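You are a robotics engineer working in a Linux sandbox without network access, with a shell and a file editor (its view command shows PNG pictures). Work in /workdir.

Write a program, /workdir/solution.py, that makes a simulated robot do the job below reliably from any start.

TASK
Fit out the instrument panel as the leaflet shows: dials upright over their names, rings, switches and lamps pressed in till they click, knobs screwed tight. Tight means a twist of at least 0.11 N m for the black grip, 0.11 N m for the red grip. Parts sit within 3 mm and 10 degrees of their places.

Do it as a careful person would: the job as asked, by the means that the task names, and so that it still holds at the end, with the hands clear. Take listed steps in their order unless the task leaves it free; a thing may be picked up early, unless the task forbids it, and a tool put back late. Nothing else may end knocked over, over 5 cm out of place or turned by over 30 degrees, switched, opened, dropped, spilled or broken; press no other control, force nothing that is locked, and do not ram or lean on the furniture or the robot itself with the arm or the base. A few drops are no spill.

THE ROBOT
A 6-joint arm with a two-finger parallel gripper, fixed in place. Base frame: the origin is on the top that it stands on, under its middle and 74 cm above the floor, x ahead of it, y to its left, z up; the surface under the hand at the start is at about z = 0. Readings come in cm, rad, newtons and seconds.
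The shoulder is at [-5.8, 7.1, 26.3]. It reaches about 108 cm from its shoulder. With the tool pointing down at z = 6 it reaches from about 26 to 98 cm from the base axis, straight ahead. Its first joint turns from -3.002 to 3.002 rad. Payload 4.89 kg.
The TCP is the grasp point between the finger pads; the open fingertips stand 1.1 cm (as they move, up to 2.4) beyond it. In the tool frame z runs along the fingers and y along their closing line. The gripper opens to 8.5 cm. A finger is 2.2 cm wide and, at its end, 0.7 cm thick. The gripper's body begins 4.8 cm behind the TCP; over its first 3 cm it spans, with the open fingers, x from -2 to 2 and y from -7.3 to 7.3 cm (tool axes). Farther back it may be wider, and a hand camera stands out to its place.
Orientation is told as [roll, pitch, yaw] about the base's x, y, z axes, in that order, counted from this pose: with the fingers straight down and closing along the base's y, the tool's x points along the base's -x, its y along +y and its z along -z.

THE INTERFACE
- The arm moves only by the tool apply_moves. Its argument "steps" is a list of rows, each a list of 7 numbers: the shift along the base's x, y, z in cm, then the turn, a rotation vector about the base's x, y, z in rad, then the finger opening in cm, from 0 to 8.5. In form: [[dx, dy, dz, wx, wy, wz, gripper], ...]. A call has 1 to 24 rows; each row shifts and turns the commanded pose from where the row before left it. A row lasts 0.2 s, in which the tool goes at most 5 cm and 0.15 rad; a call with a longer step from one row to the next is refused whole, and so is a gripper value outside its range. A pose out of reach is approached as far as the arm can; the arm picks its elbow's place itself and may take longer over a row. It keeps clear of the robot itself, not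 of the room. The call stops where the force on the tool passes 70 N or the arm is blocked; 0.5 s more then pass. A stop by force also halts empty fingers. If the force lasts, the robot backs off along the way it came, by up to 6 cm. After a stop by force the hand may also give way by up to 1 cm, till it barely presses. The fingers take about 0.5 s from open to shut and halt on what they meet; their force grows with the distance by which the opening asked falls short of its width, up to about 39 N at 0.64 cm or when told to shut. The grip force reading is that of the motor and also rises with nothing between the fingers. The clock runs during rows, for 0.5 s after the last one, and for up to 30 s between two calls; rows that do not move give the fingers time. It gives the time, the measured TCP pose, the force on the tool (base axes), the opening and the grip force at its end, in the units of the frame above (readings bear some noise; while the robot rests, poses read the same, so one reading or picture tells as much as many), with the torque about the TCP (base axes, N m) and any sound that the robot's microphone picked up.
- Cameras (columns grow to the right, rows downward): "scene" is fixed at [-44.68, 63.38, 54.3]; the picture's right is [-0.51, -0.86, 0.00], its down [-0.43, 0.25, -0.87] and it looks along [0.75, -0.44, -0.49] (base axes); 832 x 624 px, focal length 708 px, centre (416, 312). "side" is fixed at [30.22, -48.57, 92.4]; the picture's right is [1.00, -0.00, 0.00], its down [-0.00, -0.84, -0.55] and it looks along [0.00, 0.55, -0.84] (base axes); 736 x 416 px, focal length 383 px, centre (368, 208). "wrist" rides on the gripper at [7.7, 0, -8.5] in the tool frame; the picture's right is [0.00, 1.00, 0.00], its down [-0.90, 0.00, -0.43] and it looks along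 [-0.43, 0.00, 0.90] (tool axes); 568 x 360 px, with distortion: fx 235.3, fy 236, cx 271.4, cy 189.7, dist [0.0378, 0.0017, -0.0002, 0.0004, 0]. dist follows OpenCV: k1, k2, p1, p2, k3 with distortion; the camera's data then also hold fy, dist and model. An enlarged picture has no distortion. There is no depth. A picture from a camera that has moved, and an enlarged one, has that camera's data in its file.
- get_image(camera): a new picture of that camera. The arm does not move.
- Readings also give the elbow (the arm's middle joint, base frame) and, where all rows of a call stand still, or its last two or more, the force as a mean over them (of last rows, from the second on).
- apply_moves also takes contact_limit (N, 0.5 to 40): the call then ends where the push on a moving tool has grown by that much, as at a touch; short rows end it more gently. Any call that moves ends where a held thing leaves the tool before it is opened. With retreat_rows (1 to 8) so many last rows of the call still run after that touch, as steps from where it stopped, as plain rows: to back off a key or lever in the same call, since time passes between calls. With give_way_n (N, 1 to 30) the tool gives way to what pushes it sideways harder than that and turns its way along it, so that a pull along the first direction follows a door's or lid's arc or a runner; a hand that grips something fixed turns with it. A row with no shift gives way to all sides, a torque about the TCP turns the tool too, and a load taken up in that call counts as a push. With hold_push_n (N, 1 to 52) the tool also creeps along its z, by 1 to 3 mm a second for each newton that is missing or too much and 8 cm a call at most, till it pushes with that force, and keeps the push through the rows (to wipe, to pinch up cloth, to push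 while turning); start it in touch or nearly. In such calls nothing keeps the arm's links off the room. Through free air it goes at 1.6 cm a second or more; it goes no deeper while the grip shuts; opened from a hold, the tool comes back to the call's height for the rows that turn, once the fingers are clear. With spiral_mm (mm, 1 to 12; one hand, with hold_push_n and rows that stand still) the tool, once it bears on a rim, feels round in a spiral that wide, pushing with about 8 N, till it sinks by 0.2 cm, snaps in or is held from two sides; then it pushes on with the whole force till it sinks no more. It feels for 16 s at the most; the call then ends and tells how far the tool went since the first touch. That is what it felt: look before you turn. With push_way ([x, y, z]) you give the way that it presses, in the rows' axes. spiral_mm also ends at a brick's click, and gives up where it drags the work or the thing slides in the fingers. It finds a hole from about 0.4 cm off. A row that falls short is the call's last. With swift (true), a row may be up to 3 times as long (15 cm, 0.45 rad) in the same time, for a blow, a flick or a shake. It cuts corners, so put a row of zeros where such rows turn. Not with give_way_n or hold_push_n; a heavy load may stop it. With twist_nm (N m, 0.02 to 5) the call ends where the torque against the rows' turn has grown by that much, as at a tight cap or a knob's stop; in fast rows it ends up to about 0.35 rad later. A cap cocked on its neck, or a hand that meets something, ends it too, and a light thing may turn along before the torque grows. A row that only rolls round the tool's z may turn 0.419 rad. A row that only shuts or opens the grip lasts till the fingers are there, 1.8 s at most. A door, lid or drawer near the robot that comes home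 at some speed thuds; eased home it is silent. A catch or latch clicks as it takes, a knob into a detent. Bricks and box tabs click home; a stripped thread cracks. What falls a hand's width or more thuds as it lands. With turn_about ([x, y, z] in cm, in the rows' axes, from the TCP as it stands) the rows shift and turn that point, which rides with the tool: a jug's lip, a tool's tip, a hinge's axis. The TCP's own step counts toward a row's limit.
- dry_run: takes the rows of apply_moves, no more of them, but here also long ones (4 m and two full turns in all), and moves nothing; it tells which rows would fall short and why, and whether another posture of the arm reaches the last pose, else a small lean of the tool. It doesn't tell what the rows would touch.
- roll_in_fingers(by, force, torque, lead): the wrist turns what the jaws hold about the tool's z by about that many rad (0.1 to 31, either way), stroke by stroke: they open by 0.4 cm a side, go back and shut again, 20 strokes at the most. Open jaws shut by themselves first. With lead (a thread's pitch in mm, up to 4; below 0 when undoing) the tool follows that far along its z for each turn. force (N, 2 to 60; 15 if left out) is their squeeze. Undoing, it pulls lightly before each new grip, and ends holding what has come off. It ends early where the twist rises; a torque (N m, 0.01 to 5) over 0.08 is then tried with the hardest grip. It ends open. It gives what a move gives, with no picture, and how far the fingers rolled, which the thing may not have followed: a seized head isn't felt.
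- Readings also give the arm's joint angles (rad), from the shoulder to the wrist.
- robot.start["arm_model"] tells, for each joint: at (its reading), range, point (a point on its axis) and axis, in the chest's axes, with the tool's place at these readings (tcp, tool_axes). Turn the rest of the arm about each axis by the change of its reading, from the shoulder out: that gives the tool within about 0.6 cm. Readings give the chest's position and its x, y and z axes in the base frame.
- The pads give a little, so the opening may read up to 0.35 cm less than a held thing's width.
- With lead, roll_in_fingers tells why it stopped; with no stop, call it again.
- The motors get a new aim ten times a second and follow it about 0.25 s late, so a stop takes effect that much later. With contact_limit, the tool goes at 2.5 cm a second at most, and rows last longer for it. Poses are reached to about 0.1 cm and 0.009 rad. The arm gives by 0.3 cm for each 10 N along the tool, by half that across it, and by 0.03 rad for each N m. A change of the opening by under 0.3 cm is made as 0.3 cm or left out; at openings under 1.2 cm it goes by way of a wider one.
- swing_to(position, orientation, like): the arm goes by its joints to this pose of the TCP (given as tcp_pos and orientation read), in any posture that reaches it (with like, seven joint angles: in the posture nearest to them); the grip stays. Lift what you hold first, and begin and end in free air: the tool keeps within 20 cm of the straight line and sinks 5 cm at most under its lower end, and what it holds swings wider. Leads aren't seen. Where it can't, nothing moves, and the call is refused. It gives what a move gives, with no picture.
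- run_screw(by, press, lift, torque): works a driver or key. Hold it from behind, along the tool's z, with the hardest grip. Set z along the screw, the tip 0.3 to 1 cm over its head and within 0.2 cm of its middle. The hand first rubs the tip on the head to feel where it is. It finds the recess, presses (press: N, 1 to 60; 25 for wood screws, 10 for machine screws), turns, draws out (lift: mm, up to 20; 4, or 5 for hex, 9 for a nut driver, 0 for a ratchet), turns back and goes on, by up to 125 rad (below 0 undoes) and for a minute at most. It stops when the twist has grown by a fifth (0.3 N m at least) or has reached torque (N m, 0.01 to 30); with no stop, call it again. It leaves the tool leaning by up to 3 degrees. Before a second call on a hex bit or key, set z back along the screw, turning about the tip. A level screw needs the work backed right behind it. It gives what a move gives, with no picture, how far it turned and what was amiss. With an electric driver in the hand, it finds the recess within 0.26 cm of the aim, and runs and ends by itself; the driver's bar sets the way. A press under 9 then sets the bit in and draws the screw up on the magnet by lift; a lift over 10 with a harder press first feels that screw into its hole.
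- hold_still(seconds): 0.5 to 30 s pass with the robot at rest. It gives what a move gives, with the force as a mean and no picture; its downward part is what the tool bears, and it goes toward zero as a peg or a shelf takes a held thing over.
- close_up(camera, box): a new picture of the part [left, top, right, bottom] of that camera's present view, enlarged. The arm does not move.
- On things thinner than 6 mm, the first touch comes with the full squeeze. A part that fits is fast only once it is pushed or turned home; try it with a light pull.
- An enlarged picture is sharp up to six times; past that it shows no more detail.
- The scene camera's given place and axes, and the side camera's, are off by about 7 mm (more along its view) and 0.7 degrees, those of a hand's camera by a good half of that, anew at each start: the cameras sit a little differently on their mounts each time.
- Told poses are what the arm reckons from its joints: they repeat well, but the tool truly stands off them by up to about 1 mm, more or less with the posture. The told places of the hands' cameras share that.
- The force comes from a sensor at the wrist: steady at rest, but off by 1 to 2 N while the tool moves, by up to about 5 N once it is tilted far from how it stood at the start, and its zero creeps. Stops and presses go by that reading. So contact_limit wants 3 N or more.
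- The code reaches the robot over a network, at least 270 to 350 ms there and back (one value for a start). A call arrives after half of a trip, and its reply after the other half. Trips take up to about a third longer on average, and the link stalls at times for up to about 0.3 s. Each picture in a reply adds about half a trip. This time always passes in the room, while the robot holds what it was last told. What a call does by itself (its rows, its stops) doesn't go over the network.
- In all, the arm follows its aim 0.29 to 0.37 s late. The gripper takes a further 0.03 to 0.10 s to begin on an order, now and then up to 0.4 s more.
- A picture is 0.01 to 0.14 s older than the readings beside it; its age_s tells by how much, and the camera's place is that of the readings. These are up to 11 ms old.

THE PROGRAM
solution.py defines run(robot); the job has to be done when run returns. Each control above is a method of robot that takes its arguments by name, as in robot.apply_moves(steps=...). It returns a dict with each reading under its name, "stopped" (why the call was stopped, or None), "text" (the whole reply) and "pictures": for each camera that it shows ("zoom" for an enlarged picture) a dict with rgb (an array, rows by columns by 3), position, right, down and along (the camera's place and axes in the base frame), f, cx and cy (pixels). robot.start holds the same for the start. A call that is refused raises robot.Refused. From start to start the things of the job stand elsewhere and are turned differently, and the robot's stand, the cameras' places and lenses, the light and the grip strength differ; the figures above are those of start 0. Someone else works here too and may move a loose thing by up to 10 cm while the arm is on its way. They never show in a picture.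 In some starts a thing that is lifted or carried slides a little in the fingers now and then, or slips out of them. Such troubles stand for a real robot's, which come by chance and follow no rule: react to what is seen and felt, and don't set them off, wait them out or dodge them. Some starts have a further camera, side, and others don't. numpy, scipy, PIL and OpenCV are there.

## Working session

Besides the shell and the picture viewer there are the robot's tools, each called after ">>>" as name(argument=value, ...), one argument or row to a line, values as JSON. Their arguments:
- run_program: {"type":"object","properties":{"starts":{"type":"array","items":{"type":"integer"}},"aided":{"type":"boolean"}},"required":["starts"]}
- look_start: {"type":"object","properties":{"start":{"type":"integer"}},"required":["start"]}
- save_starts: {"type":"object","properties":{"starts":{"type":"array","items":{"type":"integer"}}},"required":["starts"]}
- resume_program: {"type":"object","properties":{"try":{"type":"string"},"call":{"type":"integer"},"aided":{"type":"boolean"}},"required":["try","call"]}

Start 0 reads:
time_s: 0.0
tcp_pos: [23.29, 54.62, 35.91]
orientation: [0.002, 0.0, 0.0]
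contact_force: [0.0, 0.0, 0.0]
ft_torque: [0.0, 0.0, 0.0]
finger_gap: 8.52
gripper_force: 0.1
joint angles: [1.028, 0.173, 0.0, 1.606, 1.78, 1.571, 1.028]
elbow: [9.2, 6.58, 68.19]
chest position: [-0.02, -0.01, 26.3]
chest axes: [[1.0, -0.0002, 0.0], [0.0002, 1.0, 0.0], [0.0, 0.0, 1.0]]
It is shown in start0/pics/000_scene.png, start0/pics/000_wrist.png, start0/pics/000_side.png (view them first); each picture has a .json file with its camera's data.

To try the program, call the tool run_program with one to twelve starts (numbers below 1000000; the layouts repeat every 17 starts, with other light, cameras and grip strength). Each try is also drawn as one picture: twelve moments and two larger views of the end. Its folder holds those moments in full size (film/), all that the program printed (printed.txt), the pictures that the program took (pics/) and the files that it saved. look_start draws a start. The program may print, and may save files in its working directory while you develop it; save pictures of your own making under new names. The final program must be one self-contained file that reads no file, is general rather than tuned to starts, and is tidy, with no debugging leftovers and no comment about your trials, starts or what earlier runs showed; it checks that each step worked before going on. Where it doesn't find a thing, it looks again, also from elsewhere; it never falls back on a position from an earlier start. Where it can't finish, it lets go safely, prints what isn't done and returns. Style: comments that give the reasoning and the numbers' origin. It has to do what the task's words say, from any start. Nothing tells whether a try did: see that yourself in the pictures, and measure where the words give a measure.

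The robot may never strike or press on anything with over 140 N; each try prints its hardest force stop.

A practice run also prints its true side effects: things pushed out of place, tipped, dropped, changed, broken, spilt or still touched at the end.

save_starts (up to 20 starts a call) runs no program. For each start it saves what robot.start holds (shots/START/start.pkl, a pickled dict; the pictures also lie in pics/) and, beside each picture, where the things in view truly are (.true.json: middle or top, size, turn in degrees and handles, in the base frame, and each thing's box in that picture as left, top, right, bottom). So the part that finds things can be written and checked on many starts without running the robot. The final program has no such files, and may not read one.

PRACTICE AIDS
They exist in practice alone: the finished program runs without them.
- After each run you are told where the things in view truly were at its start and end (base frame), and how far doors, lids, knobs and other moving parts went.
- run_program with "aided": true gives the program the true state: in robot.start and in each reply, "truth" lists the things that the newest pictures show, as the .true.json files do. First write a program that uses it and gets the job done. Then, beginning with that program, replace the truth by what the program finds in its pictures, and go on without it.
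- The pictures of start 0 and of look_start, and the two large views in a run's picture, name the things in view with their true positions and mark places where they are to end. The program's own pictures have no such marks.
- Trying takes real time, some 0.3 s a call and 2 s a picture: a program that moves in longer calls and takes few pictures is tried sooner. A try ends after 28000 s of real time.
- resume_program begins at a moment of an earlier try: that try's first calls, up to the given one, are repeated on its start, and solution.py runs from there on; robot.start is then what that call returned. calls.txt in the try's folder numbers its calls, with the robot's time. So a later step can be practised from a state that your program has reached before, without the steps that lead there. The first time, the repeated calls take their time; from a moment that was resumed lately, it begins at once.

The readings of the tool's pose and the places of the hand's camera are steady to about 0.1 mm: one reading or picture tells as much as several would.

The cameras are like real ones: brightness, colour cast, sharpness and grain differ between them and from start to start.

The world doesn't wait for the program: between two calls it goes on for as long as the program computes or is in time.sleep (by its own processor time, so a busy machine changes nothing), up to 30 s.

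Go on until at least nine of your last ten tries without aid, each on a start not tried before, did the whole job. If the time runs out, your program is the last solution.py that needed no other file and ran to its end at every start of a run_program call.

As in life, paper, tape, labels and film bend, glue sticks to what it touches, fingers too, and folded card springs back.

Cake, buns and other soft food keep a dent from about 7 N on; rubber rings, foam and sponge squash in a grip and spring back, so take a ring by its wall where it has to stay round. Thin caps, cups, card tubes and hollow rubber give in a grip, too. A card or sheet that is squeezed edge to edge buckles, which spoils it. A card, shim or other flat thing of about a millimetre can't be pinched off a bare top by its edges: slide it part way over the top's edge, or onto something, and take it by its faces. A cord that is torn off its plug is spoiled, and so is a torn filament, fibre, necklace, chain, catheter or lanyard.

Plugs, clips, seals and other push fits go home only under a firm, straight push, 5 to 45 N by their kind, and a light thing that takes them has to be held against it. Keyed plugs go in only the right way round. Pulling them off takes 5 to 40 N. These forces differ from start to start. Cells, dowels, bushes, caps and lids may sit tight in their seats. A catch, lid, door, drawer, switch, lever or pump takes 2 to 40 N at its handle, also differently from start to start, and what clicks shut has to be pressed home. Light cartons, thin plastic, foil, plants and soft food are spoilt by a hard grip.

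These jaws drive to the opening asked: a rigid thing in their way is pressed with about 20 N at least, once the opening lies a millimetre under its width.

```bash
cd /workdir; ls -laR . | head -50; cat start0/pics/*.json; nproc; free -g; python3 -c "import cv2, scipy, numpy; print(cv2.__version__, scipy.__version__, numpy.__version__)"; python3 --version
```

```text
.:
total 16
drwxr-xr-x  4 agent agent 4096 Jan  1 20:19 .
drwxr-xr-x 22 root  root  4096 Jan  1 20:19 ..
drwxr-xr-x  2 agent agent 4096 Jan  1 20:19 pics
drwxr-xr-x  3 agent agent 4096 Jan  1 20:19 start0

./pics:
total 8
drwxr-xr-x 2 agent agent 4096 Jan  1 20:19 .
drwxr-xr-x 4 agent agent 4096 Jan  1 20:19 ..

./start0:
total 12
drwxr-xr-x 3 agent agent 4096 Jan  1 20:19 .
drwxr-xr-x 4 agent agent 4096 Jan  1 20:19 ..
drwxr-xr-x 2 agent agent 4096 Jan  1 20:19 pics

./start0/pics:
total 1448
drwxr-xr-x 2 agent agent   4096 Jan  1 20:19 .
drwxr-xr-x 3 agent agent   4096 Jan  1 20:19 ..
-rw-r--r-- 1 agent agent    196 Jan  1  1970 000_scene.json
-rw-r--r-- 1 agent agent 677352 Jan  1  1970 000_scene.png
-rw-r--r-- 1 agent agent    192 Jan  1  1970 000_side.json
-rw-r--r-- 1 agent agent 439111 Jan  1  1970 000_side.png
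-rw-r--r-- 1 agent agent    267 Jan  1  1970 000_wrist.json
-rw-r--r-- 1 agent agent 338759 Jan  1  1970 000_wrist.png
{"position": [-44.68, 63.38, 54.3], "right": [-0.5113, -0.8594, 0.0], "down": [-0.4253, 0.2531, -0.8689], "along": [0.7468, -0.4443, -0.4949], "f": 708.0, "cx": 416.0, "cy": 312.0, "age_s": 0.032}{"position": [30.22, -48.57, 92.4], "right": [1.0, -0.0033, 0.0], "down": [-0.0027, -0.8368, -0.5476], "along": [0.0018, 0.5476, -0.8368], "f": 382.6, "cx": 368.0, "cy": 208.0, "age_s": 0.039}{"position": [15.66, 54.63, 44.47], "right": [-0.001, 1.0, 0.0021], "down": [0.9016, -0.0, 0.4327], "along": [0.4327, 0.0023, -0.9016], "f": 235.3, "cx": 271.4, "cy": 189.7, "fy": 236.0, "dist": [0.0378, 0.0017, -0.0002, 0.0004, 0], "model": "radial", "age_s": 0.048}2
               total        used        free      shared  buff/cache   available
Mem:               3           0           3           0           0           3
Swap:              0           0           0
4.12.0 1.16.1 2.3.5
Python 3.13.15
```

View /workdir/start0/pics/000_scene.png

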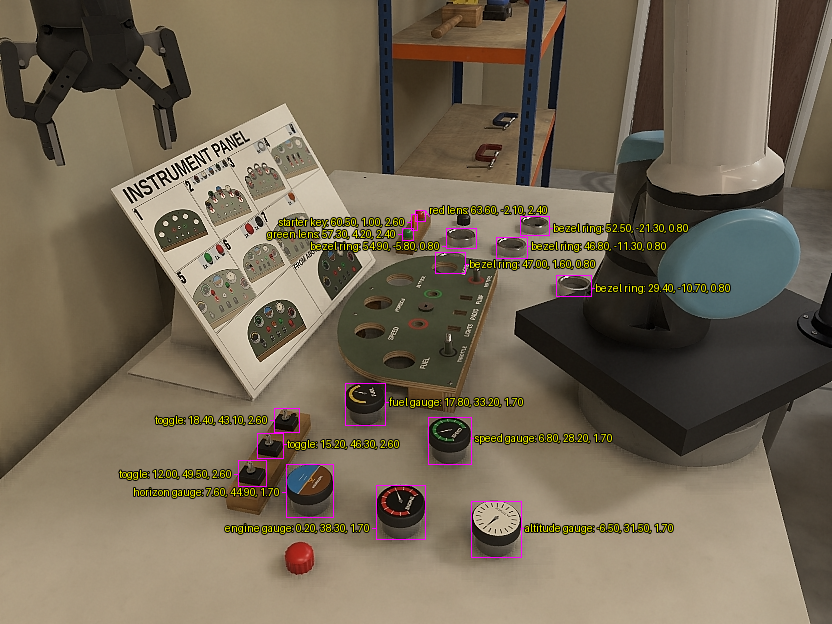

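View /workdir/start0/pics/000_wrist.png

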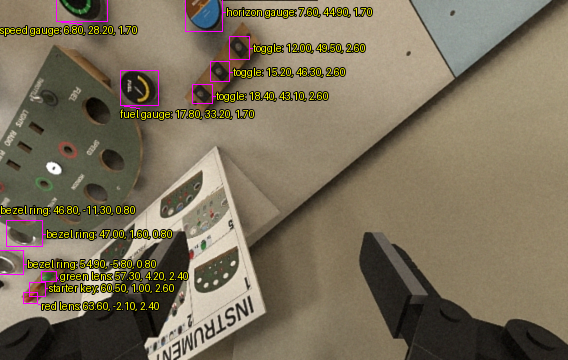

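View /workdir/start0/pics/000_side.png

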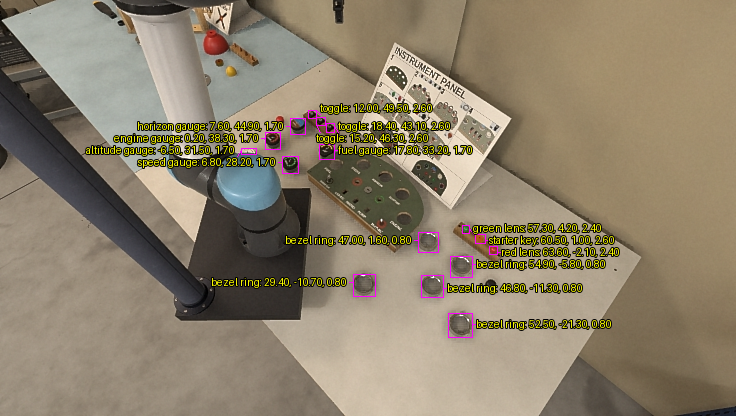

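>>> save_starts(
  starts=[0,1,2,3,4,5,6,7,8,9,10,11,12,13,14,15,16],
)

```text
shots/0: start.pkl, pics/000_scene.true.json, pics/000_wrist.true.json, pics/000_side.true.json
shots/1: start.pkl, pics/000_scene.true.json, pics/000_wrist.true.json, pics/000_side.true.json
shots/2: start.pkl, pics/000_scene.true.json, pics/000_wrist.true.json, pics/000_side.true.json
shots/3: start.pkl, pics/000_scene.true.json, pics/000_wrist.true.json, pics/000_side.true.json
shots/4: start.pkl, pics/000_scene.true.json, pics/000_wrist.true.json, pics/000_side.true.json
shots/5: start.pkl, pics/000_scene.true.json, pics/000_wrist.true.json, pics/000_side.true.json
shots/6: start.pkl, pics/000_scene.true.json, pics/000_wrist.true.json, pics/000_side.true.json
shots/7: start.pkl, pics/000_scene.true.json, pics/000_wrist.true.json, pics/000_side.true.json
shots/8: start.pkl, pics/000_scene.true.json, pics/000_wrist.true.json, pics/000_side.true.json
shots/9: start.pkl, pics/000_scene.true.json, pics/000_wrist.true.json, pics/000_side.true.json
shots/10: start.pkl, pics/000_scene.true.json, pics/000_wrist.true.json, pics/000_side.true.json
shots/11: start.pkl, pics/000_scene.true.json, pics/000_wrist.true.json, pics/000_side.true.json
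shots/12: start.pkl, pics/000_scene.true.json, pics/000_wrist.true.json, pics/000_side.true.json
shots/13: start.pkl, pics/000_scene.true.json, pics/000_wrist.true.json, pics/000_side.true.json
shots/14: start.pkl, pics/000_scene.true.json, pics/000_wrist.true.json, pics/000_side.true.json
shots/15: start.pkl, pics/000_scene.true.json, pics/000_wrist.true.json, pics/000_side.true.json
shots/16: start.pkl, pics/000_scene.true.json, pics/000_wrist.true.json, pics/000_side.true.json
```

```bash
cd /workdir; ls shots/0 shots/0/pics; cat shots/0/pics/000_scene.true.json; python3 -c "
import pickle
d=pickle.load(open('shots/0/start.pkl','rb'))
for k,v in d.items():
    if k=='pictures':
        for c,p in v.items(): print(c,{a:(b if a!='rgb' else b.shape) for a,b in p.items()})
    else: print(k,v)
"
```

```text
shots/0:
pics
start.pkl

shots/0/pics:
000_scene.json
000_scene.png
000_scene.true.json
000_side.json
000_side.png
000_side.true.json
000_wrist.json
000_wrist.png
000_wrist.true.json
{"time_s": 0.0, "things": [{"name": "fuel gauge", "centre": [17.8, 33.2, 1.7], "size": [4.8, 4.8, 3.4], "yaw": -15.0, "tilt": 0, "foot_top_z": [0.0, 3.4], "box": [345, 383, 385, 425]}, {"name": "speed gauge", "centre": [6.8, 28.2, 1.7], "size": [4.8, 4.8, 3.4], "yaw": -63.0, "tilt": 0, "foot_top_z": [0.0, 3.4], "box": [428, 417, 471, 464]}, {"name": "horizon gauge", "centre": [7.6, 44.9, 1.7], "size": [4.8, 4.8, 3.4], "yaw": -54.0, "tilt": 0, "foot_top_z": [0.0, 3.4], "box": [286, 464, 333, 517]}, {"name": "altitude gauge", "centre": [-6.5, 31.5, 1.7], "size": [4.8, 4.8, 3.4], "yaw": 14.0, "tilt": 0, "foot_top_z": [0.0, 3.4], "box": [471, 501, 521, 557]}, {"name": "engine gauge", "centre": [0.2, 38.3, 1.7], "size": [4.8, 4.8, 3.4], "yaw": -49.0, "tilt": 0, "foot_top_z": [0.0, 3.4], "box":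 [376, 485, 425, 539]}, {"name": "starter key", "centre": [60.5, 1.0, 2.6], "size": [2.4, 0.6, 4.0], "yaw": -45.0, "tilt": 0, "foot_top_z": [0.6, 4.6], "box": [411, 214, 417, 230]}, {"name": "bezel ring", "centre": [29.4, -10.7, 0.8], "size": [5.5, 5.4, 1.6], "yaw": -30.0, "tilt": 0, "foot_top_z": [0.0, 1.6], "box": [556, 275, 591, 296]}, {"name": "bezel ring", "centre": [46.8, -11.3, 0.8], "size": [5.5, 5.4, 1.6], "yaw": -19.0, "tilt": 0, "foot_top_z": [0.0, 1.6], "box": [496, 237, 527, 258]}, {"name": "bezel ring", "centre": [52.5, -21.3, 0.8], "size": [5.5, 5.4, 1.6], "yaw": -76.0, "tilt": 0, "foot_top_z": [0.0, 1.6], "box": [520, 216, 549, 235]}, {"name": "bezel ring", "centre": [47.0, 1.6, 0.8], "size": [5.5, 5.4, 1.6], "yaw": -44.0, "tilt": 0, "foot_top_z": [0.0, 1.6], "box": [435, 252, 465, 273]}, {"name": "bezel ring", "centre": [54.9, -5.8, 0.8], "size": [5.5, 5.4, 1.6], "yaw": -30.0, "tilt": 0, "foot_top_z": [0.0, 1.6], "box": [446, 228, 476, 248]}, {"name": "toggle", "centre": [12.0, 49.5, 2.6], "size": [1.7, 2.4, 4.0], "yaw": -45.0, "tilt": 0, "foot_top_z": [0.6, 4.6], "box": [238, 460, 266, 486]}, {"name": "toggle", "centre": [15.2, 46.3, 2.6], "size": [1.7, 2.4, 4.0], "yaw": -45.0, "tilt": 0, "foot_top_z": [0.6, 4.6], "box": [257, 433, 283, 458]}, {"name": "toggle", "centre": [18.4, 43.1, 2.6], "size": [1.7, 2.4, 4.0], "yaw": -45.0, "tilt": 0, "foot_top_z": [0.6, 4.6], "box": [274, 408, 299, 432]}, {"name": "red lens", "centre": [63.6, -2.1, 2.4], "size": [1.9, 1.9, 3.0], "yaw": -45.0, "tilt": 0, "foot_top_z": [0.9, 3.9], "box": [415, 210, 425, 221]}, {"name": "green lens", "centre": [57.3, 4.2, 2.4], "size": [1.9, 1.9, 3.0], "yaw": -45.0, "tilt": 0, "foot_top_z": [0.9, 3.9], "box": [402, 228, 413, 240]}]}stopped None
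text time_s: 0.0
tcp_pos: [23.29, 54.62, 35.91]
orientation: [0.002, 0.0, 0.0]
contact_force: [0.0, 0.0, 0.0]
ft_torque: [0.0, 0.0, 0.0]
finger_gap: 8.52
gripper_force: 0.1
joint angles: [1.028, 0.173, 0.0, 1.606, 1.78, 1.571, 1.028]
elbow: [9.2, 6.58, 68.19]
chest position: [-0.02, -0.01, 26.3]
chest axes: [[1.0, -0.0002, 0.0], [0.0002, 1.0, 0.0], [0.0, 0.0, 1.0]]
time_s 0.0
tcp_pos [23.29, 54.62, 35.91]
orientation [0.002, 0.0, 0.0]
contact_force [0.0, 0.0, 0.0]
ft_torque [0.0, 0.0, 0.0]
finger_gap 8.52
gripper_force 0.1
joint angles [1.028, 0.173, 0.0, 1.606, 1.78, 1.571, 1.028]
elbow [9.2, 6.58, 68.19]
chest position [-0.02, -0.01, 26.3]
chest axes [[1.0, -0.0002, 0.0], [0.0002, 1.0, 0.0], [0.0, 0.0, 1.0]]
scene {'position': array([-44.68,  63.38,  54.3 ]), 'right': array([-0.5113, -0.8594,  0.    ]), 'down': array([-0.4253,  0.2531, -0.8689]), 'along': array([ 0.7468, -0.4443, -0.4949]), 'f': 708.0, 'cx': 416.0, 'cy': 312.0, 'age_s': 0.032, 'rgb': (624, 832, 3)}
wrist {'position': array([15.66, 54.63, 44.47]), 'right': array([-0.001 ,  1.    ,  0.0021]), 'down': array([ 0.9016, -0.    ,  0.4327]), 'along': array([ 0.4327,  0.0023, -0.9016]), 'f': 235.3, 'cx': 271.4, 'cy': 189.7, 'fy': 236.0, 'dist': array([ 0.0378,  0.0017, -0.0002,  0.0004,  0.    ]), 'model': 'radial', 'age_s': 0.048, 'rgb': (360, 568, 3)}
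side {'position': array([ 30.22, -48.57,  92.4 ]), 'right': array([ 1.    , -0.0033,  0.    ]), 'down': array([-0.0027, -0.8368, -0.5476]), 'along': array([ 0.0018,  0.5476, -0.8368]), 'f': 382.6, 'cx': 368.0, 'cy': 208.0, 'age_s': 0.039, 'rgb': (416, 736, 3)}
arm_model {'at': [1.02835, 0.17261, 0.0, 1.6057, 1.77971, 1.57027, 1.02748], 'range': [[-2.96706, 2.96706], [-1.65806, 1.95477], [0.0, 0.0], [0.03491, 2.86234], [-1.15192, 4.76475], [-2.96706, 2.96706], [-3.05433, 3.05433]], 'point': [[6.0, 0.0, 0.0], [-5.82, 7.12, 0.0], [-5.82, 7.12, 0.0], [9.17, 6.61, 41.87], [28.97, 39.47, 33.8], [18.09, 46.02, 33.8], [23.26, 54.6, 23.81]], 'axis': [[0.0, 0.0, 1.0], [-0.8565, 0.5162, 0.0], [0.0, 0.0, 0.0], [-0.8565, 0.5162, 0.0], [0.8565, -0.5162, 0.0], [-0.5162, -0.8564, -0.0014], [0.0003, 0.0015, -1.0]], 'slides': [False, False, False, False, False, False, False], 'tcp': [23.26, 54.62, 9.61], 'tool_axes': [[-1.0, -0.0009, -0.0003], [-0.0009, 1.0, 0.0015], [0.0003, 0.0015, -1.0]]}
```

```bash
cd /workdir; mkdir -p dev; cat > dev/mont.py <<'E'
import sys, cv2, numpy as np
def mont(files, cols, out, scale=1.0, labels=True):
    ims=[]
    for f in files:
        im=cv2.imread(f) if isinstance(f,str) else f
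        im=cv2.resize(im,None,fx=scale,fy=scale,interpolation=cv2.INTER_AREA if scale<1 else cv2.INTER_CUBIC)
        if labels and isinstance(f,str): cv2.putText(im,f[-32:],(4,14),0,0.45,(0,255,255),1)
        ims.append(im)
    h=max(i.shape[0] for i in ims); w=max(i.shape[1] for i in ims)
    rows=(len(ims)+cols-1)//cols
    M=np.zeros((rows*h,cols*w,3),np.uint8)
    for k,i in enumerate(ims):
        M[k//cols*h:k//cols*h+i.shape[0],k%cols*w:k%cols*w+i.shape[1]]=i
    cv2.imwrite(out,M)
if __name__=='__main__':
    mont(sys.argv[4:],int(sys.argv[1]),sys.argv[3],float(sys.argv[2]))
E
python3 dev/mont.py 3 0.75 dev/m1.png shots/{1,2,3,4,5,6}/pics/000_scene.png; python3 dev/mont.py 3 0.75 dev/m2.png shots/{7,8,9,10,11,12}/pics/000_scene.png;  python3 dev/mont.py 3 0.75 dev/m3.png shots/{13,14,15,16,0}/pics/000_scene.png
```

```text
(no output)
```

View /workdir/dev/m1.png

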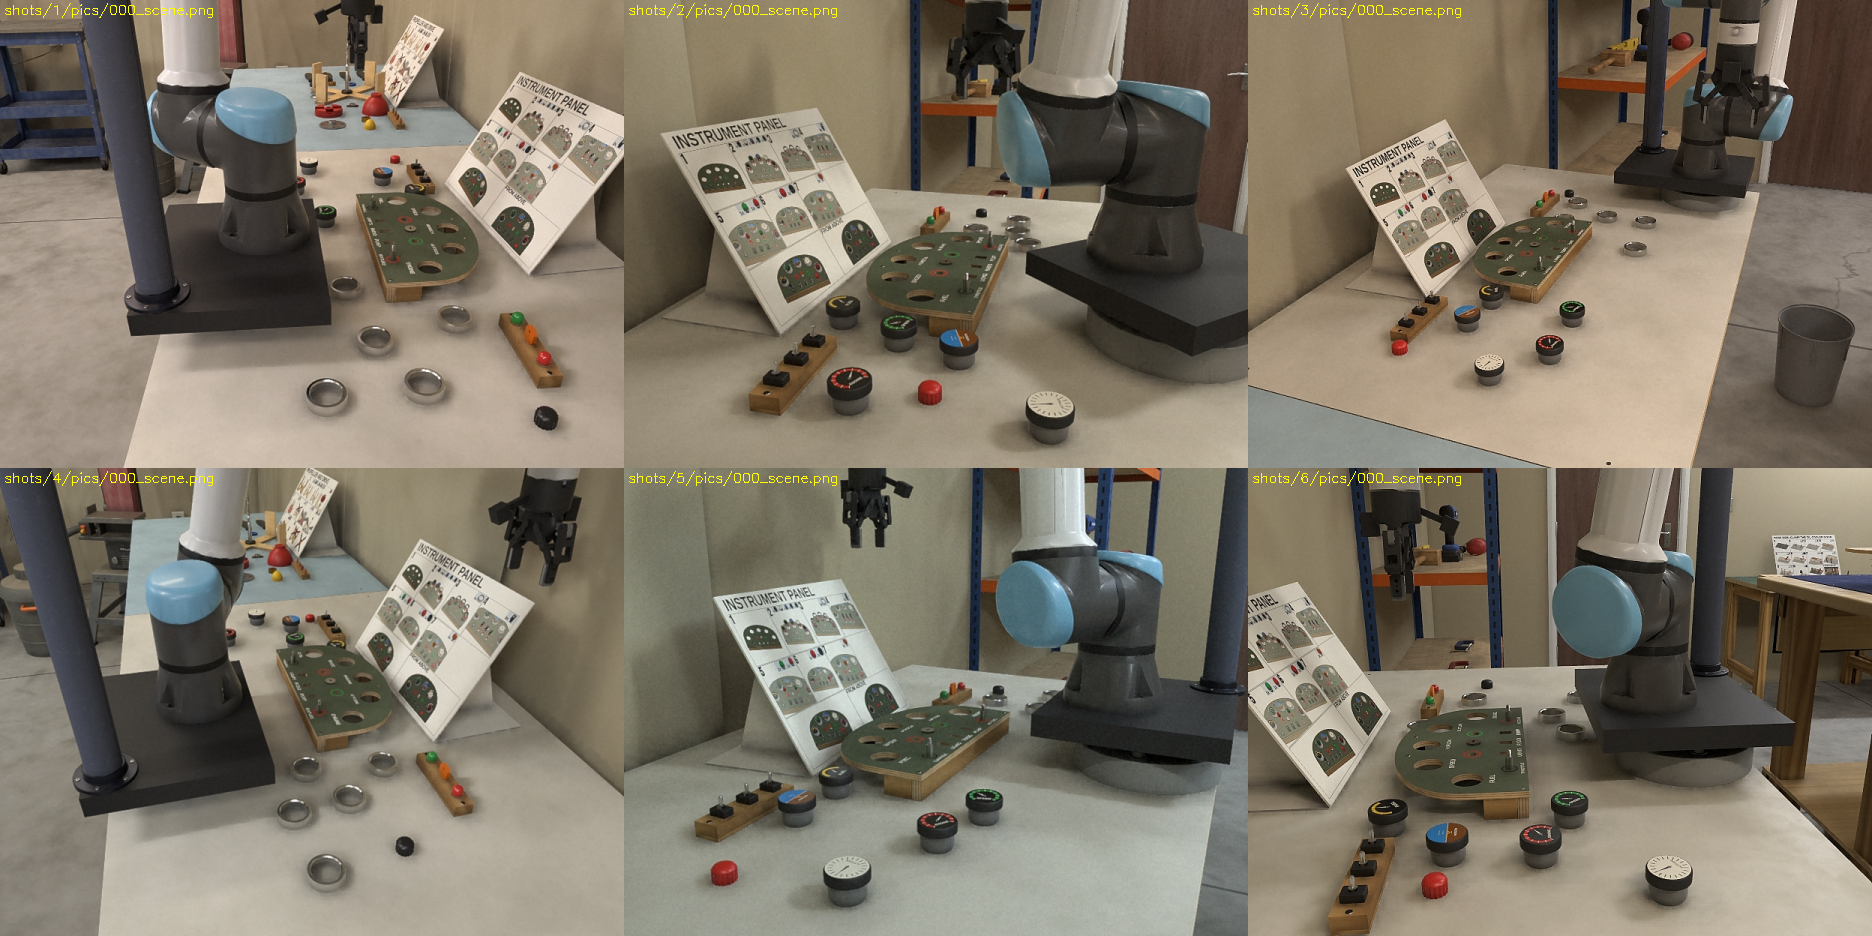

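View /workdir/dev/m2.png

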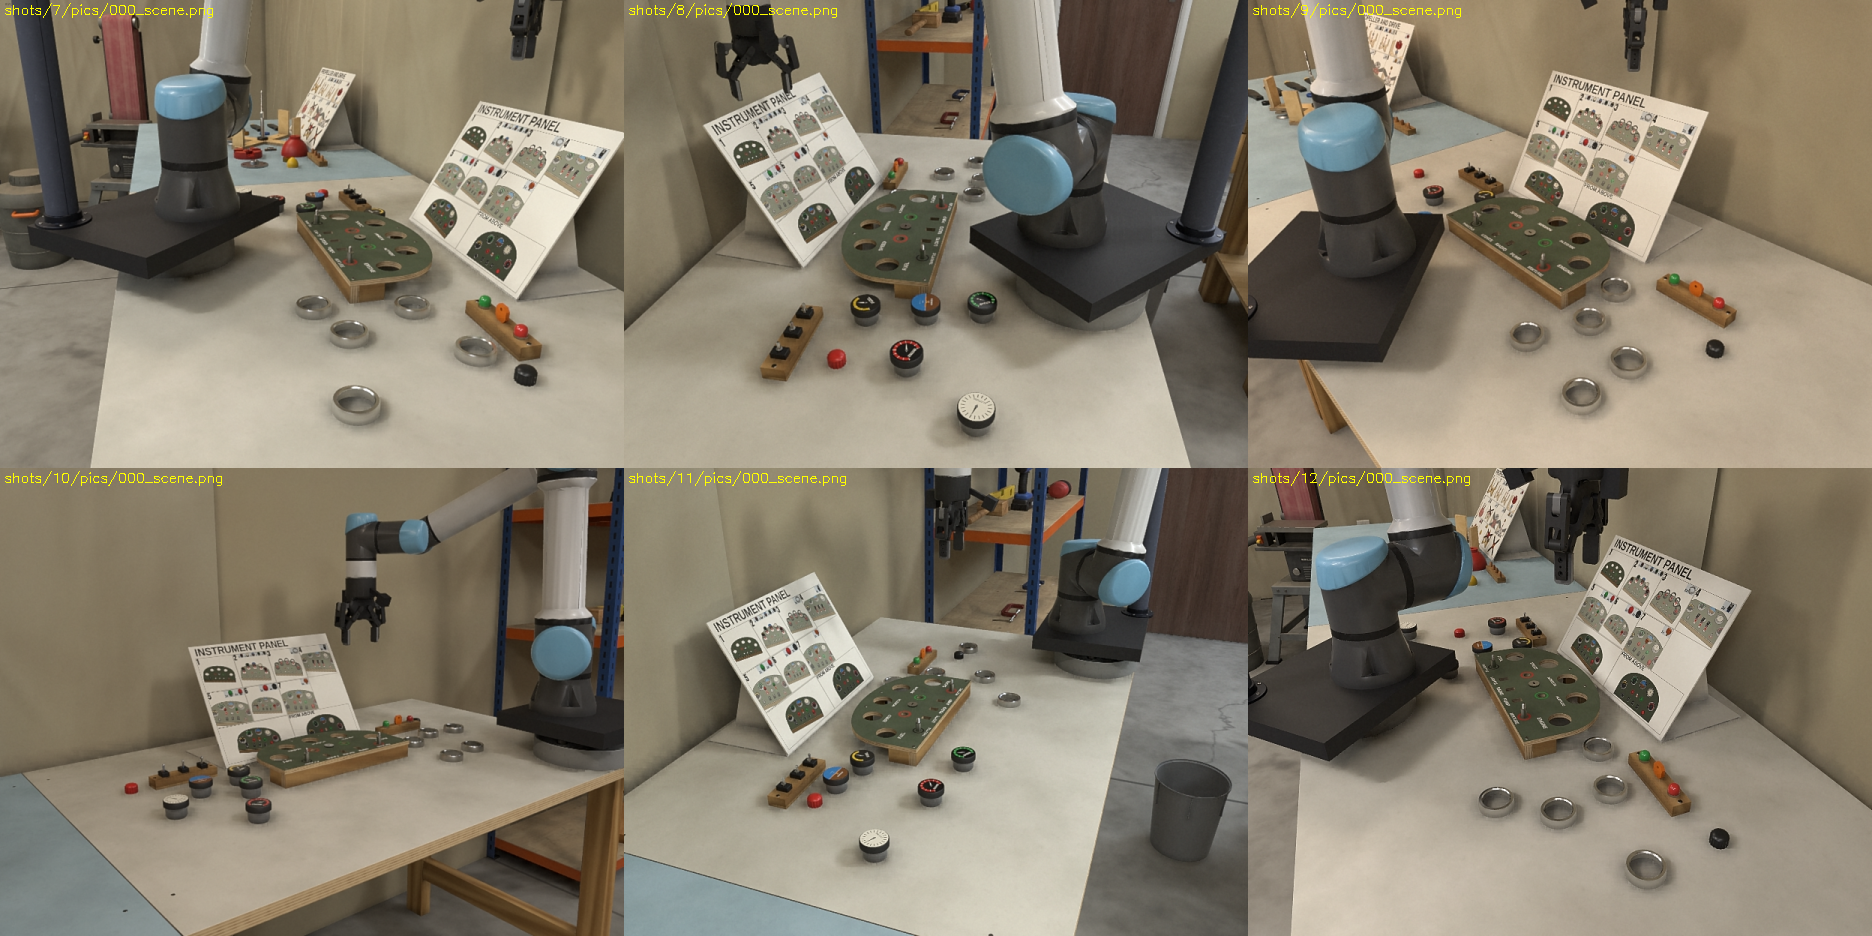

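View /workdir/dev/m3.png

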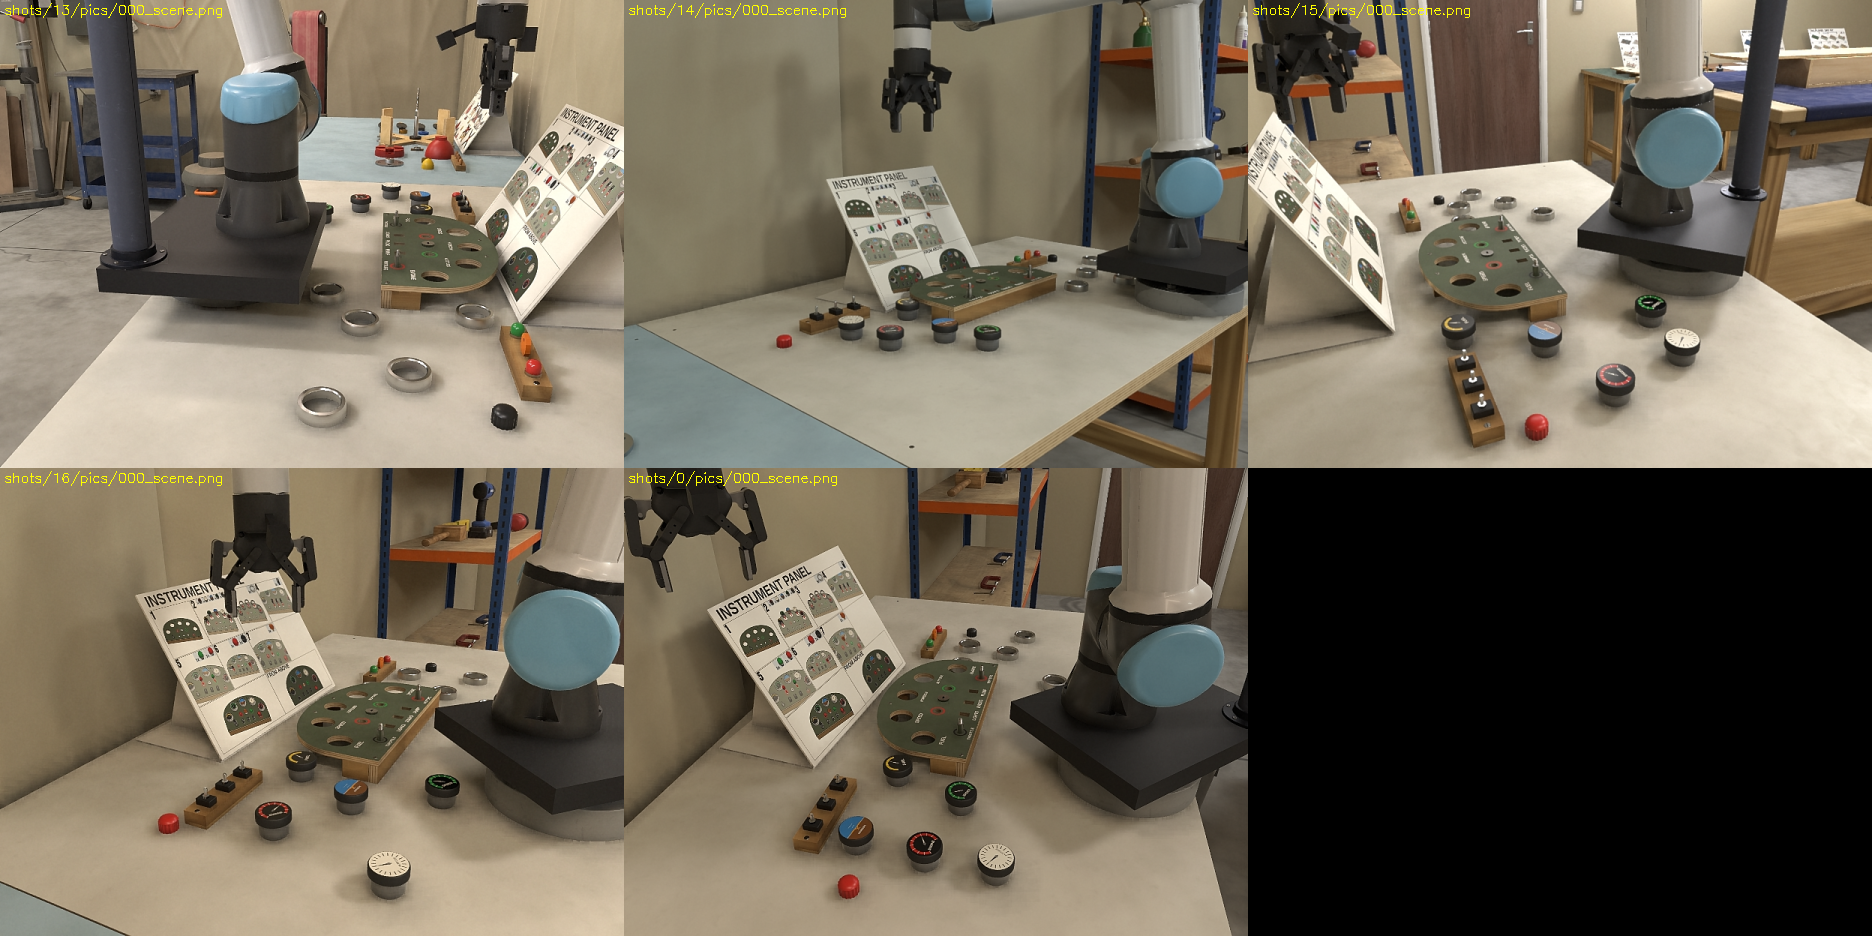

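```bash
cd /workdir; cat > dev/summ.py <<'E'
import pickle, json, numpy as np, glob
for s in range(17):
    d=pickle.load(open(f'shots/{s}/start.pkl','rb'))
    T={}
    for f in glob.glob(f'shots/{s}/pics/*.true.json'):
        for t in json.load(open(f))['things']:
            T[(t['name'],tuple(t['centre']))]=t
    print(s,'tcp',d['tcp_pos'],d['orientation'],'gap',d['finger_gap'],'J',d['joint angles'],'chest',d['chest position'],d['chest axes'][0],list(d['pictures']))
    print('    ',{c:(p['rgb'].shape[:2],p['f']) for c,p in d['pictures'].items()}, np.round(d['pictures']['wrist']['position']-np.array(d['tcp_pos']),2), d['pictures']['wrist']['along'])
    print('    ',[(t['name'],t['centre'],t['yaw']) for t in T.values() if t['name'] in('starter key','toggle') or t['name'] not in ('bezel ring',) and 'gauge' not in t['name'] and 'lens' not in t['name']])
E
python3 dev/summ.py
```

```text
0 tcp [23.29, 54.62, 35.91] [0.002, 0.0, 0.0] gap 8.52 J [1.028, 0.173, 0.0, 1.606, 1.78, 1.571, 1.028] chest [-0.02, -0.01, 26.3] [1.0, -0.0002, 0.0] ['scene', 'wrist', 'side']
     {'scene': ((624, 832), 708.0), 'wrist': ((360, 568), 235.3), 'side': ((416, 736), 382.6)} [-7.63  0.01  8.56] [ 0.4327  0.0023 -0.9016]
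     [('starter key', [60.5, 1.0, 2.6], -45.0), ('toggle', [12.0, 49.5, 2.6], -45.0), ('toggle', [15.2, 46.3, 2.6], -45.0), ('toggle', [18.4, 43.1, 2.6], -45.0)]
1 tcp [27.81, 46.69, 28.57] [0.0, 0.002, 0.004] gap 8.53 J [0.869, 0.091, 0.0, 1.895, 1.986, 1.569, 0.867] chest [-0.02, 0.01, 26.31] [1.0, 0.0, 0.0] ['scene', 'wrist', 'side']
     {'scene': ((624, 832), 729.8), 'wrist': ((360, 568), 235.3), 'side': ((416, 736), 367.0)} [-7.61 -0.02  8.58] [ 0.4294  0.003  -0.9031]
     [('starter key', [43.5, -22.0, 2.6], -90.0), ('toggle', [43.5, 46.5, 2.6], -90.0), ('toggle', [43.5, 42.0, 2.6], -90.0), ('toggle', [43.5, 37.5, 2.6], -90.0)]
2 tcp [44.21, 0.73, 29.99] [0.0, 0.0, 0.0] gap 8.52 J [-0.34, -0.265, 0.0, 2.178, 1.911, 1.571, -0.34] chest [-0.0, 0.01, 26.29] [1.0, 0.0, 0.0] ['scene', 'wrist', 'side']
     {'scene': ((624, 832), 758.9), 'wrist': ((360, 568), 235.3), 'side': ((416, 736), 399.3)} [-7.61  0.02  8.56] [ 4.303e-01  7.000e-04 -9.027e-01]
     [('starter key', [60.5, 1.1, 2.6], -45.0), ('toggle', [12.0, 49.5, 2.6], -45.0), ('toggle', [15.2, 46.3, 2.6], -45.0), ('toggle', [18.4, 43.1, 2.6], -45.0)]
3 tcp [43.17, 9.72, 33.05] [0.002, 0.0, 0.0] gap 8.52 J [-0.101, -0.284, 0.0, 2.108, 1.824, 1.569, -0.101] chest [-0.01, 0.01, 26.29] [1.0, -0.0002, 0.0] ['scene', 'wrist', 'side']
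     {'scene': ((624, 832), 857.2), 'wrist': ((360, 568), 235.3), 'side': ((416, 736), 565.4)} [-7.61  0.03  8.58] [ 0.4303  0.001  -0.9028]
     [('starter key', [23.0, -38.5, 2.6], 180.0), ('toggle', [91.5, -38.5, 2.6], 180.0), ('toggle', [87.0, -38.5, 2.6], 180.0), ('toggle', [82.5, -38.5, 2.6], 180.0)]
4 tcp [64.01, -5.65, 30.39] [0.0, 0.0, 0.002] gap 8.51 J [-0.328, 0.232, 0.0, 1.679, 1.909, 1.571, -0.33] chest [0.01, 0.01, 26.31] [1.0, 0.0, 0.0] ['scene', 'wrist', 'side']
     {'scene': ((624, 832), 687.2), 'wrist': ((360, 568), 235.3), 'side': ((416, 736), 553.9)} [-7.6   0.02  8.59] [ 0.4306  0.     -0.9026]
     [('starter key', [43.5, -22.0, 2.6], -90.0), ('toggle', [43.5, 46.5, 2.6], -90.0), ('toggle', [43.5, 42.0, 2.6], -90.0), ('toggle', [43.5, 37.5, 2.6], -90.0)]
5 tcp [58.68, -13.45, 33.92] [0.0, 0.0, 0.0] gap 8.53 J [-0.499, 0.115, 0.0, 1.723, 1.838, 1.571, -0.499] chest [0.01, 0.0, 26.29] [1.0, 0.0, 0.0] ['scene', 'wrist', 'side']
     {'scene': ((624, 832), 851.9), 'wrist': ((360, 568), 235.3), 'side': ((416, 736), 364.2)} [-7.59  0.04  8.58] [ 4.317e-01 -2.000e-04 -9.020e-01]
     [('starter key', [43.5, -22.0, 2.6], -90.0), ('toggle', [43.5, 46.5, 2.6], -90.0), ('toggle', [43.5, 42.0, 2.6], -90.0), ('toggle', [43.5, 37.5, 2.6], -90.0)]
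6 tcp [44.26, -11.25, 26.8] [-0.003, -0.002, 0.0] gap 8.52 J [-0.628, -0.183, 0.0, 2.206, 2.026, 1.573, -0.628] chest [0.0, 0.01, 26.32] [1.0, 0.0, 0.0] ['scene', 'wrist', 'side']
     {'scene': ((624, 832), 798.3), 'wrist': ((360, 568), 235.3), 'side': ((416, 736), 482.2)} [-7.6   0.03  8.58] [ 0.4318 -0.0035 -0.902 ]
     [('starter key', [43.5, -32.0, 2.6], -90.0), ('toggle', [43.5, 36.5, 2.6], -90.0), ('toggle', [43.5, 32.0, 2.6], -90.0), ('toggle', [43.5, 27.5, 2.6], -90.0)]
7 tcp [52.93, 33.07, 37.37] [0.0, 0.002, 0.0] gap 8.51 J [0.377, 0.171, 0.0, 1.569, 1.738, 1.569, 0.377] chest [-0.01, 0.01, 26.3] [1.0, -0.0002, 0.0] ['scene', 'wrist', 'side']
     {'scene': ((624, 832), 747.7), 'wrist': ((360, 568), 235.3), 'side': ((416, 736), 370.9)} [-7.6  -0.01  8.59] [ 4.284e-01 -1.000e-04 -9.036e-01]
     [('starter key', [60.5, 1.0, 2.6], -45.0), ('toggle', [12.0, 49.5, 2.6], -45.0), ('toggle', [15.2, 46.3, 2.6], -45.0), ('toggle', [18.4, 43.1, 2.6], -45.0)]
8 tcp [53.1, 33.61, 28.89] [0.0, 0.002, 0.0] gap 8.53 J [0.386, 0.236, 0.0, 1.714, 1.948, 1.569, 0.386] chest [-0.01, 0.01, 26.31] [1.0, -0.0002, 0.0] ['scene', 'wrist', 'side']
     {'scene': ((624, 832), 680.1), 'wrist': ((360, 568), 235.3), 'side': ((416, 736), 401.9)} [-7.59  0.04  8.63] [ 4.289e-01 -6.000e-04 -9.033e-01]
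     [('starter key', [60.5, 1.0, 2.6], -45.0), ('toggle', [12.0, 49.5, 2.6], -45.0), ('toggle', [15.2, 46.3, 2.6], -45.0), ('toggle', [18.4, 43.1, 2.6], -45.0)]
9 tcp [49.32, 26.76, 35.2] [0.0, 0.0, 0.0] gap 8.53 J [0.286, 0.024, 0.0, 1.789, 1.813, 1.571, 0.286] chest [0.0, -0.01, 26.3] [1.0, 0.0, 0.0] ['scene', 'wrist', 'side']
     {'scene': ((624, 832), 703.5), 'wrist': ((360, 568), 235.3), 'side': ((416, 736), 447.3)} [-7.62  0.03  8.56] [ 0.4305  0.0017 -0.9027]
     [('starter key', [60.5, 1.1, 2.6], -45.0), ('toggle', [12.0, 49.5, 2.6], -45.0), ('toggle', [15.2, 46.3, 2.6], -45.0), ('toggle', [18.4, 43.1, 2.6], -45.0)]
10 tcp [41.19, 33.78, 26.97] [0.0, -0.002, 0.002] gap 8.52 J [0.487, 0.044, 0.0, 1.993, 2.037, 1.571, 0.485] chest [-0.01, -0.01, 26.31] [1.0, 0.0, 0.0] ['scene', 'wrist', 'side']
     {'scene': ((624, 832), 857.2), 'wrist': ((360, 568), 235.3), 'side': ((416, 736), 571.5)} [-7.63  0.03  8.57] [ 4.300e-01  6.000e-04 -9.028e-01]
     [('starter key', [43.5, 18.0, 2.6], -90.0), ('toggle', [43.5, 86.5, 2.6], -90.0), ('toggle', [43.5, 82.0, 2.6], -90.0), ('toggle', [43.5, 77.5, 2.6], -90.0)]
11 tcp [29.08, 37.88, 36.34] [0.0, 0.0, 0.0] gap 8.53 J [0.717, -0.145, 0.0, 1.916, 1.772, 1.571, 0.716] chest [0.01, 0.01, 26.3] [1.0, 0.0, 0.0] ['scene', 'wrist', 'side']
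     {'scene': ((624, 832), 857.2), 'wrist': ((360, 568), 235.3), 'side': ((416, 736), 569.1)} [-7.62  0.01  8.57] [ 4.304e-01  2.000e-04 -9.026e-01]
     [('starter key', [43.5, 18.0, 2.6], -90.0), ('toggle', [43.5, 86.5, 2.6], -90.0), ('toggle', [43.5, 82.0, 2.6], -90.0), ('toggle', [43.5, 77.5, 2.6], -90.0)]
12 tcp [48.01, -4.4, 36.28] [0.0, -0.002, 0.0] gap 8.53 J [-0.428, -0.201, 0.0, 1.963, 1.765, 1.571, -0.428] chest [-0.01, 0.0, 26.28] [1.0, -0.0002, 0.0] ['scene', 'wrist', 'side']
     {'scene': ((624, 832), 692.3), 'wrist': ((360, 568), 235.3), 'side': ((416, 736), 410.5)} [-7.64  0.04  8.58] [ 4.320e-01 -3.000e-04 -9.019e-01]
     [('starter key', [60.5, 1.0, 2.6], -45.0), ('toggle', [12.0, 49.5, 2.6], -45.0), ('toggle', [15.2, 46.3, 2.6], -45.0), ('toggle', [18.4, 43.1, 2.6], -45.0)]
13 tcp [41.9, 10.23, 28.54] [0.0, 0.0, 0.0] gap 8.52 J [-0.091, -0.278, 0.0, 2.225, 1.948, 1.571, -0.091] chest [-0.0, -0.01, 26.3] [1.0, 0.0, 0.0] ['scene', 'wrist', 'side']
     {'scene': ((624, 832), 775.3), 'wrist': ((360, 568), 235.3), 'side': ((416, 736), 446.7)} [-7.63  0.03  8.57] [ 4.302e-01 -2.000e-04 -9.027e-01]
     [('starter key', [43.5, -22.0, 2.6], -90.0), ('toggle', [43.5, 46.5, 2.6], -90.0), ('toggle', [43.5, 42.0, 2.6], -90.0), ('toggle', [43.5, 37.5, 2.6], -90.0)]
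14 tcp [42.43, 41.89, 37.42] [0.001, 0.0, 0.002] gap 8.5 J [0.611, 0.124, 0.0, 1.621, 1.745, 1.571, 0.611] chest [0.01, 0.01, 26.29] [1.0, 0.0, 0.0] ['scene', 'wrist', 'side']
     {'scene': ((624, 832), 857.2), 'wrist': ((360, 568), 235.3), 'side': ((416, 736), 571.5)} [-7.62  0.03  8.59] [ 0.4301  0.0019 -0.9028]
     [('starter key', [43.5, -2.0, 2.6], -90.0), ('toggle', [43.5, 66.5, 2.6], -90.0), ('toggle', [43.5, 62.0, 2.6], -90.0), ('toggle', [43.5, 57.5, 2.6], -90.0)]
15 tcp [47.89, 33.02, 30.83] [0.0, 0.002, 0.0] gap 8.53 J [0.414, 0.115, 0.0, 1.806, 1.922, 1.571, 0.414] chest [-0.0, 0.01, 26.32] [1.0, -0.0002, 0.0] ['scene', 'wrist', 'side']
     {'scene': ((624, 832), 703.2), 'wrist': ((360, 568), 235.3), 'side': ((416, 736), 401.2)} [-7.6   0.04  8.6 ] [ 0.4301  0.001  -0.9028]
     [('starter key', [60.5, 1.0, 2.6], -45.0), ('toggle', [12.0, 49.5, 2.6], -45.0), ('toggle', [15.2, 46.3, 2.6], -45.0), ('toggle', [18.4, 43.1, 2.6], -45.0)]
16 tcp [21.13, 37.95, 26.73] [0.0, 0.0, 0.0] gap 8.53 J [0.857, -0.154, 0.0, 2.183, 2.03, 1.571, 0.857] chest [0.03, 0.0, 26.31] [1.0, 0.0, 0.0] ['scene', 'wrist', 'side']
     {'scene': ((624, 832), 766.4), 'wrist': ((360, 568), 235.3), 'side': ((416, 736), 430.2)} [-7.59  0.04  8.57] [ 0.4308  0.001  -0.9025]
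     [('starter key', [60.5, 1.1, 2.6], -45.0), ('toggle', [12.0, 49.5, 2.6], -45.0), ('toggle', [15.2, 46.3, 2.6], -45.0), ('toggle', [18.4, 43.1, 2.6], -45.0)]
```

>>> look_start(
  start=2,
)

```text
time_s: 0.0
tcp_pos: [44.21, 0.73, 29.99]
orientation: [0.0, 0.0, 0.0]
contact_force: [0.0, 0.0, 0.0]
ft_torque: [0.0, 0.0, 0.0]
finger_gap: 8.52
gripper_force: 0.1
joint angles: [-0.34, -0.265, 0.0, 2.178, 1.911, 1.571, -0.34]
elbow: [-4.3, 4.4, 67.31]
chest position: [-0.0, 0.01, 26.29]
chest axes: [[1.0, 0.0, 0.0], [0.0, 1.0, 0.0], [0.0, 0.0, 1.0]]
pictures: runs/002_start2/pics/000_scene.png, runs/002_start2/pics/000_wrist.png, runs/002_start2/pics/000_side.png
```

```bash
cd /workdir; ls; ls runs; cat > solution.py <<'E'
import numpy as np
def run(robot):
    print(robot.start.keys())
    for box in ([40,130,370,460],[50,160,200,290],[170,150,320,270],[90,260,240,380],[200,230,360,380],[150,310,280,410]):
        r=robot.close_up(camera='scene',box=box)
        print(r['text']); p=r['pictures']; print({k:{a:(b if a!='rgb' else b.shape) for a,b in v.items()} for k,v in p.items()})
    r=robot.apply_moves(steps=[[0,0,1,0,0,0,8.5]])
    print(r['text']); print(r.keys(), r['pictures'].keys())
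    print(r.get('truth'))
    print([m for m in dir(robot) if not m.startswith('_')])
E
```

```text
dev
pics
runs
shots
start0
002_start2
```

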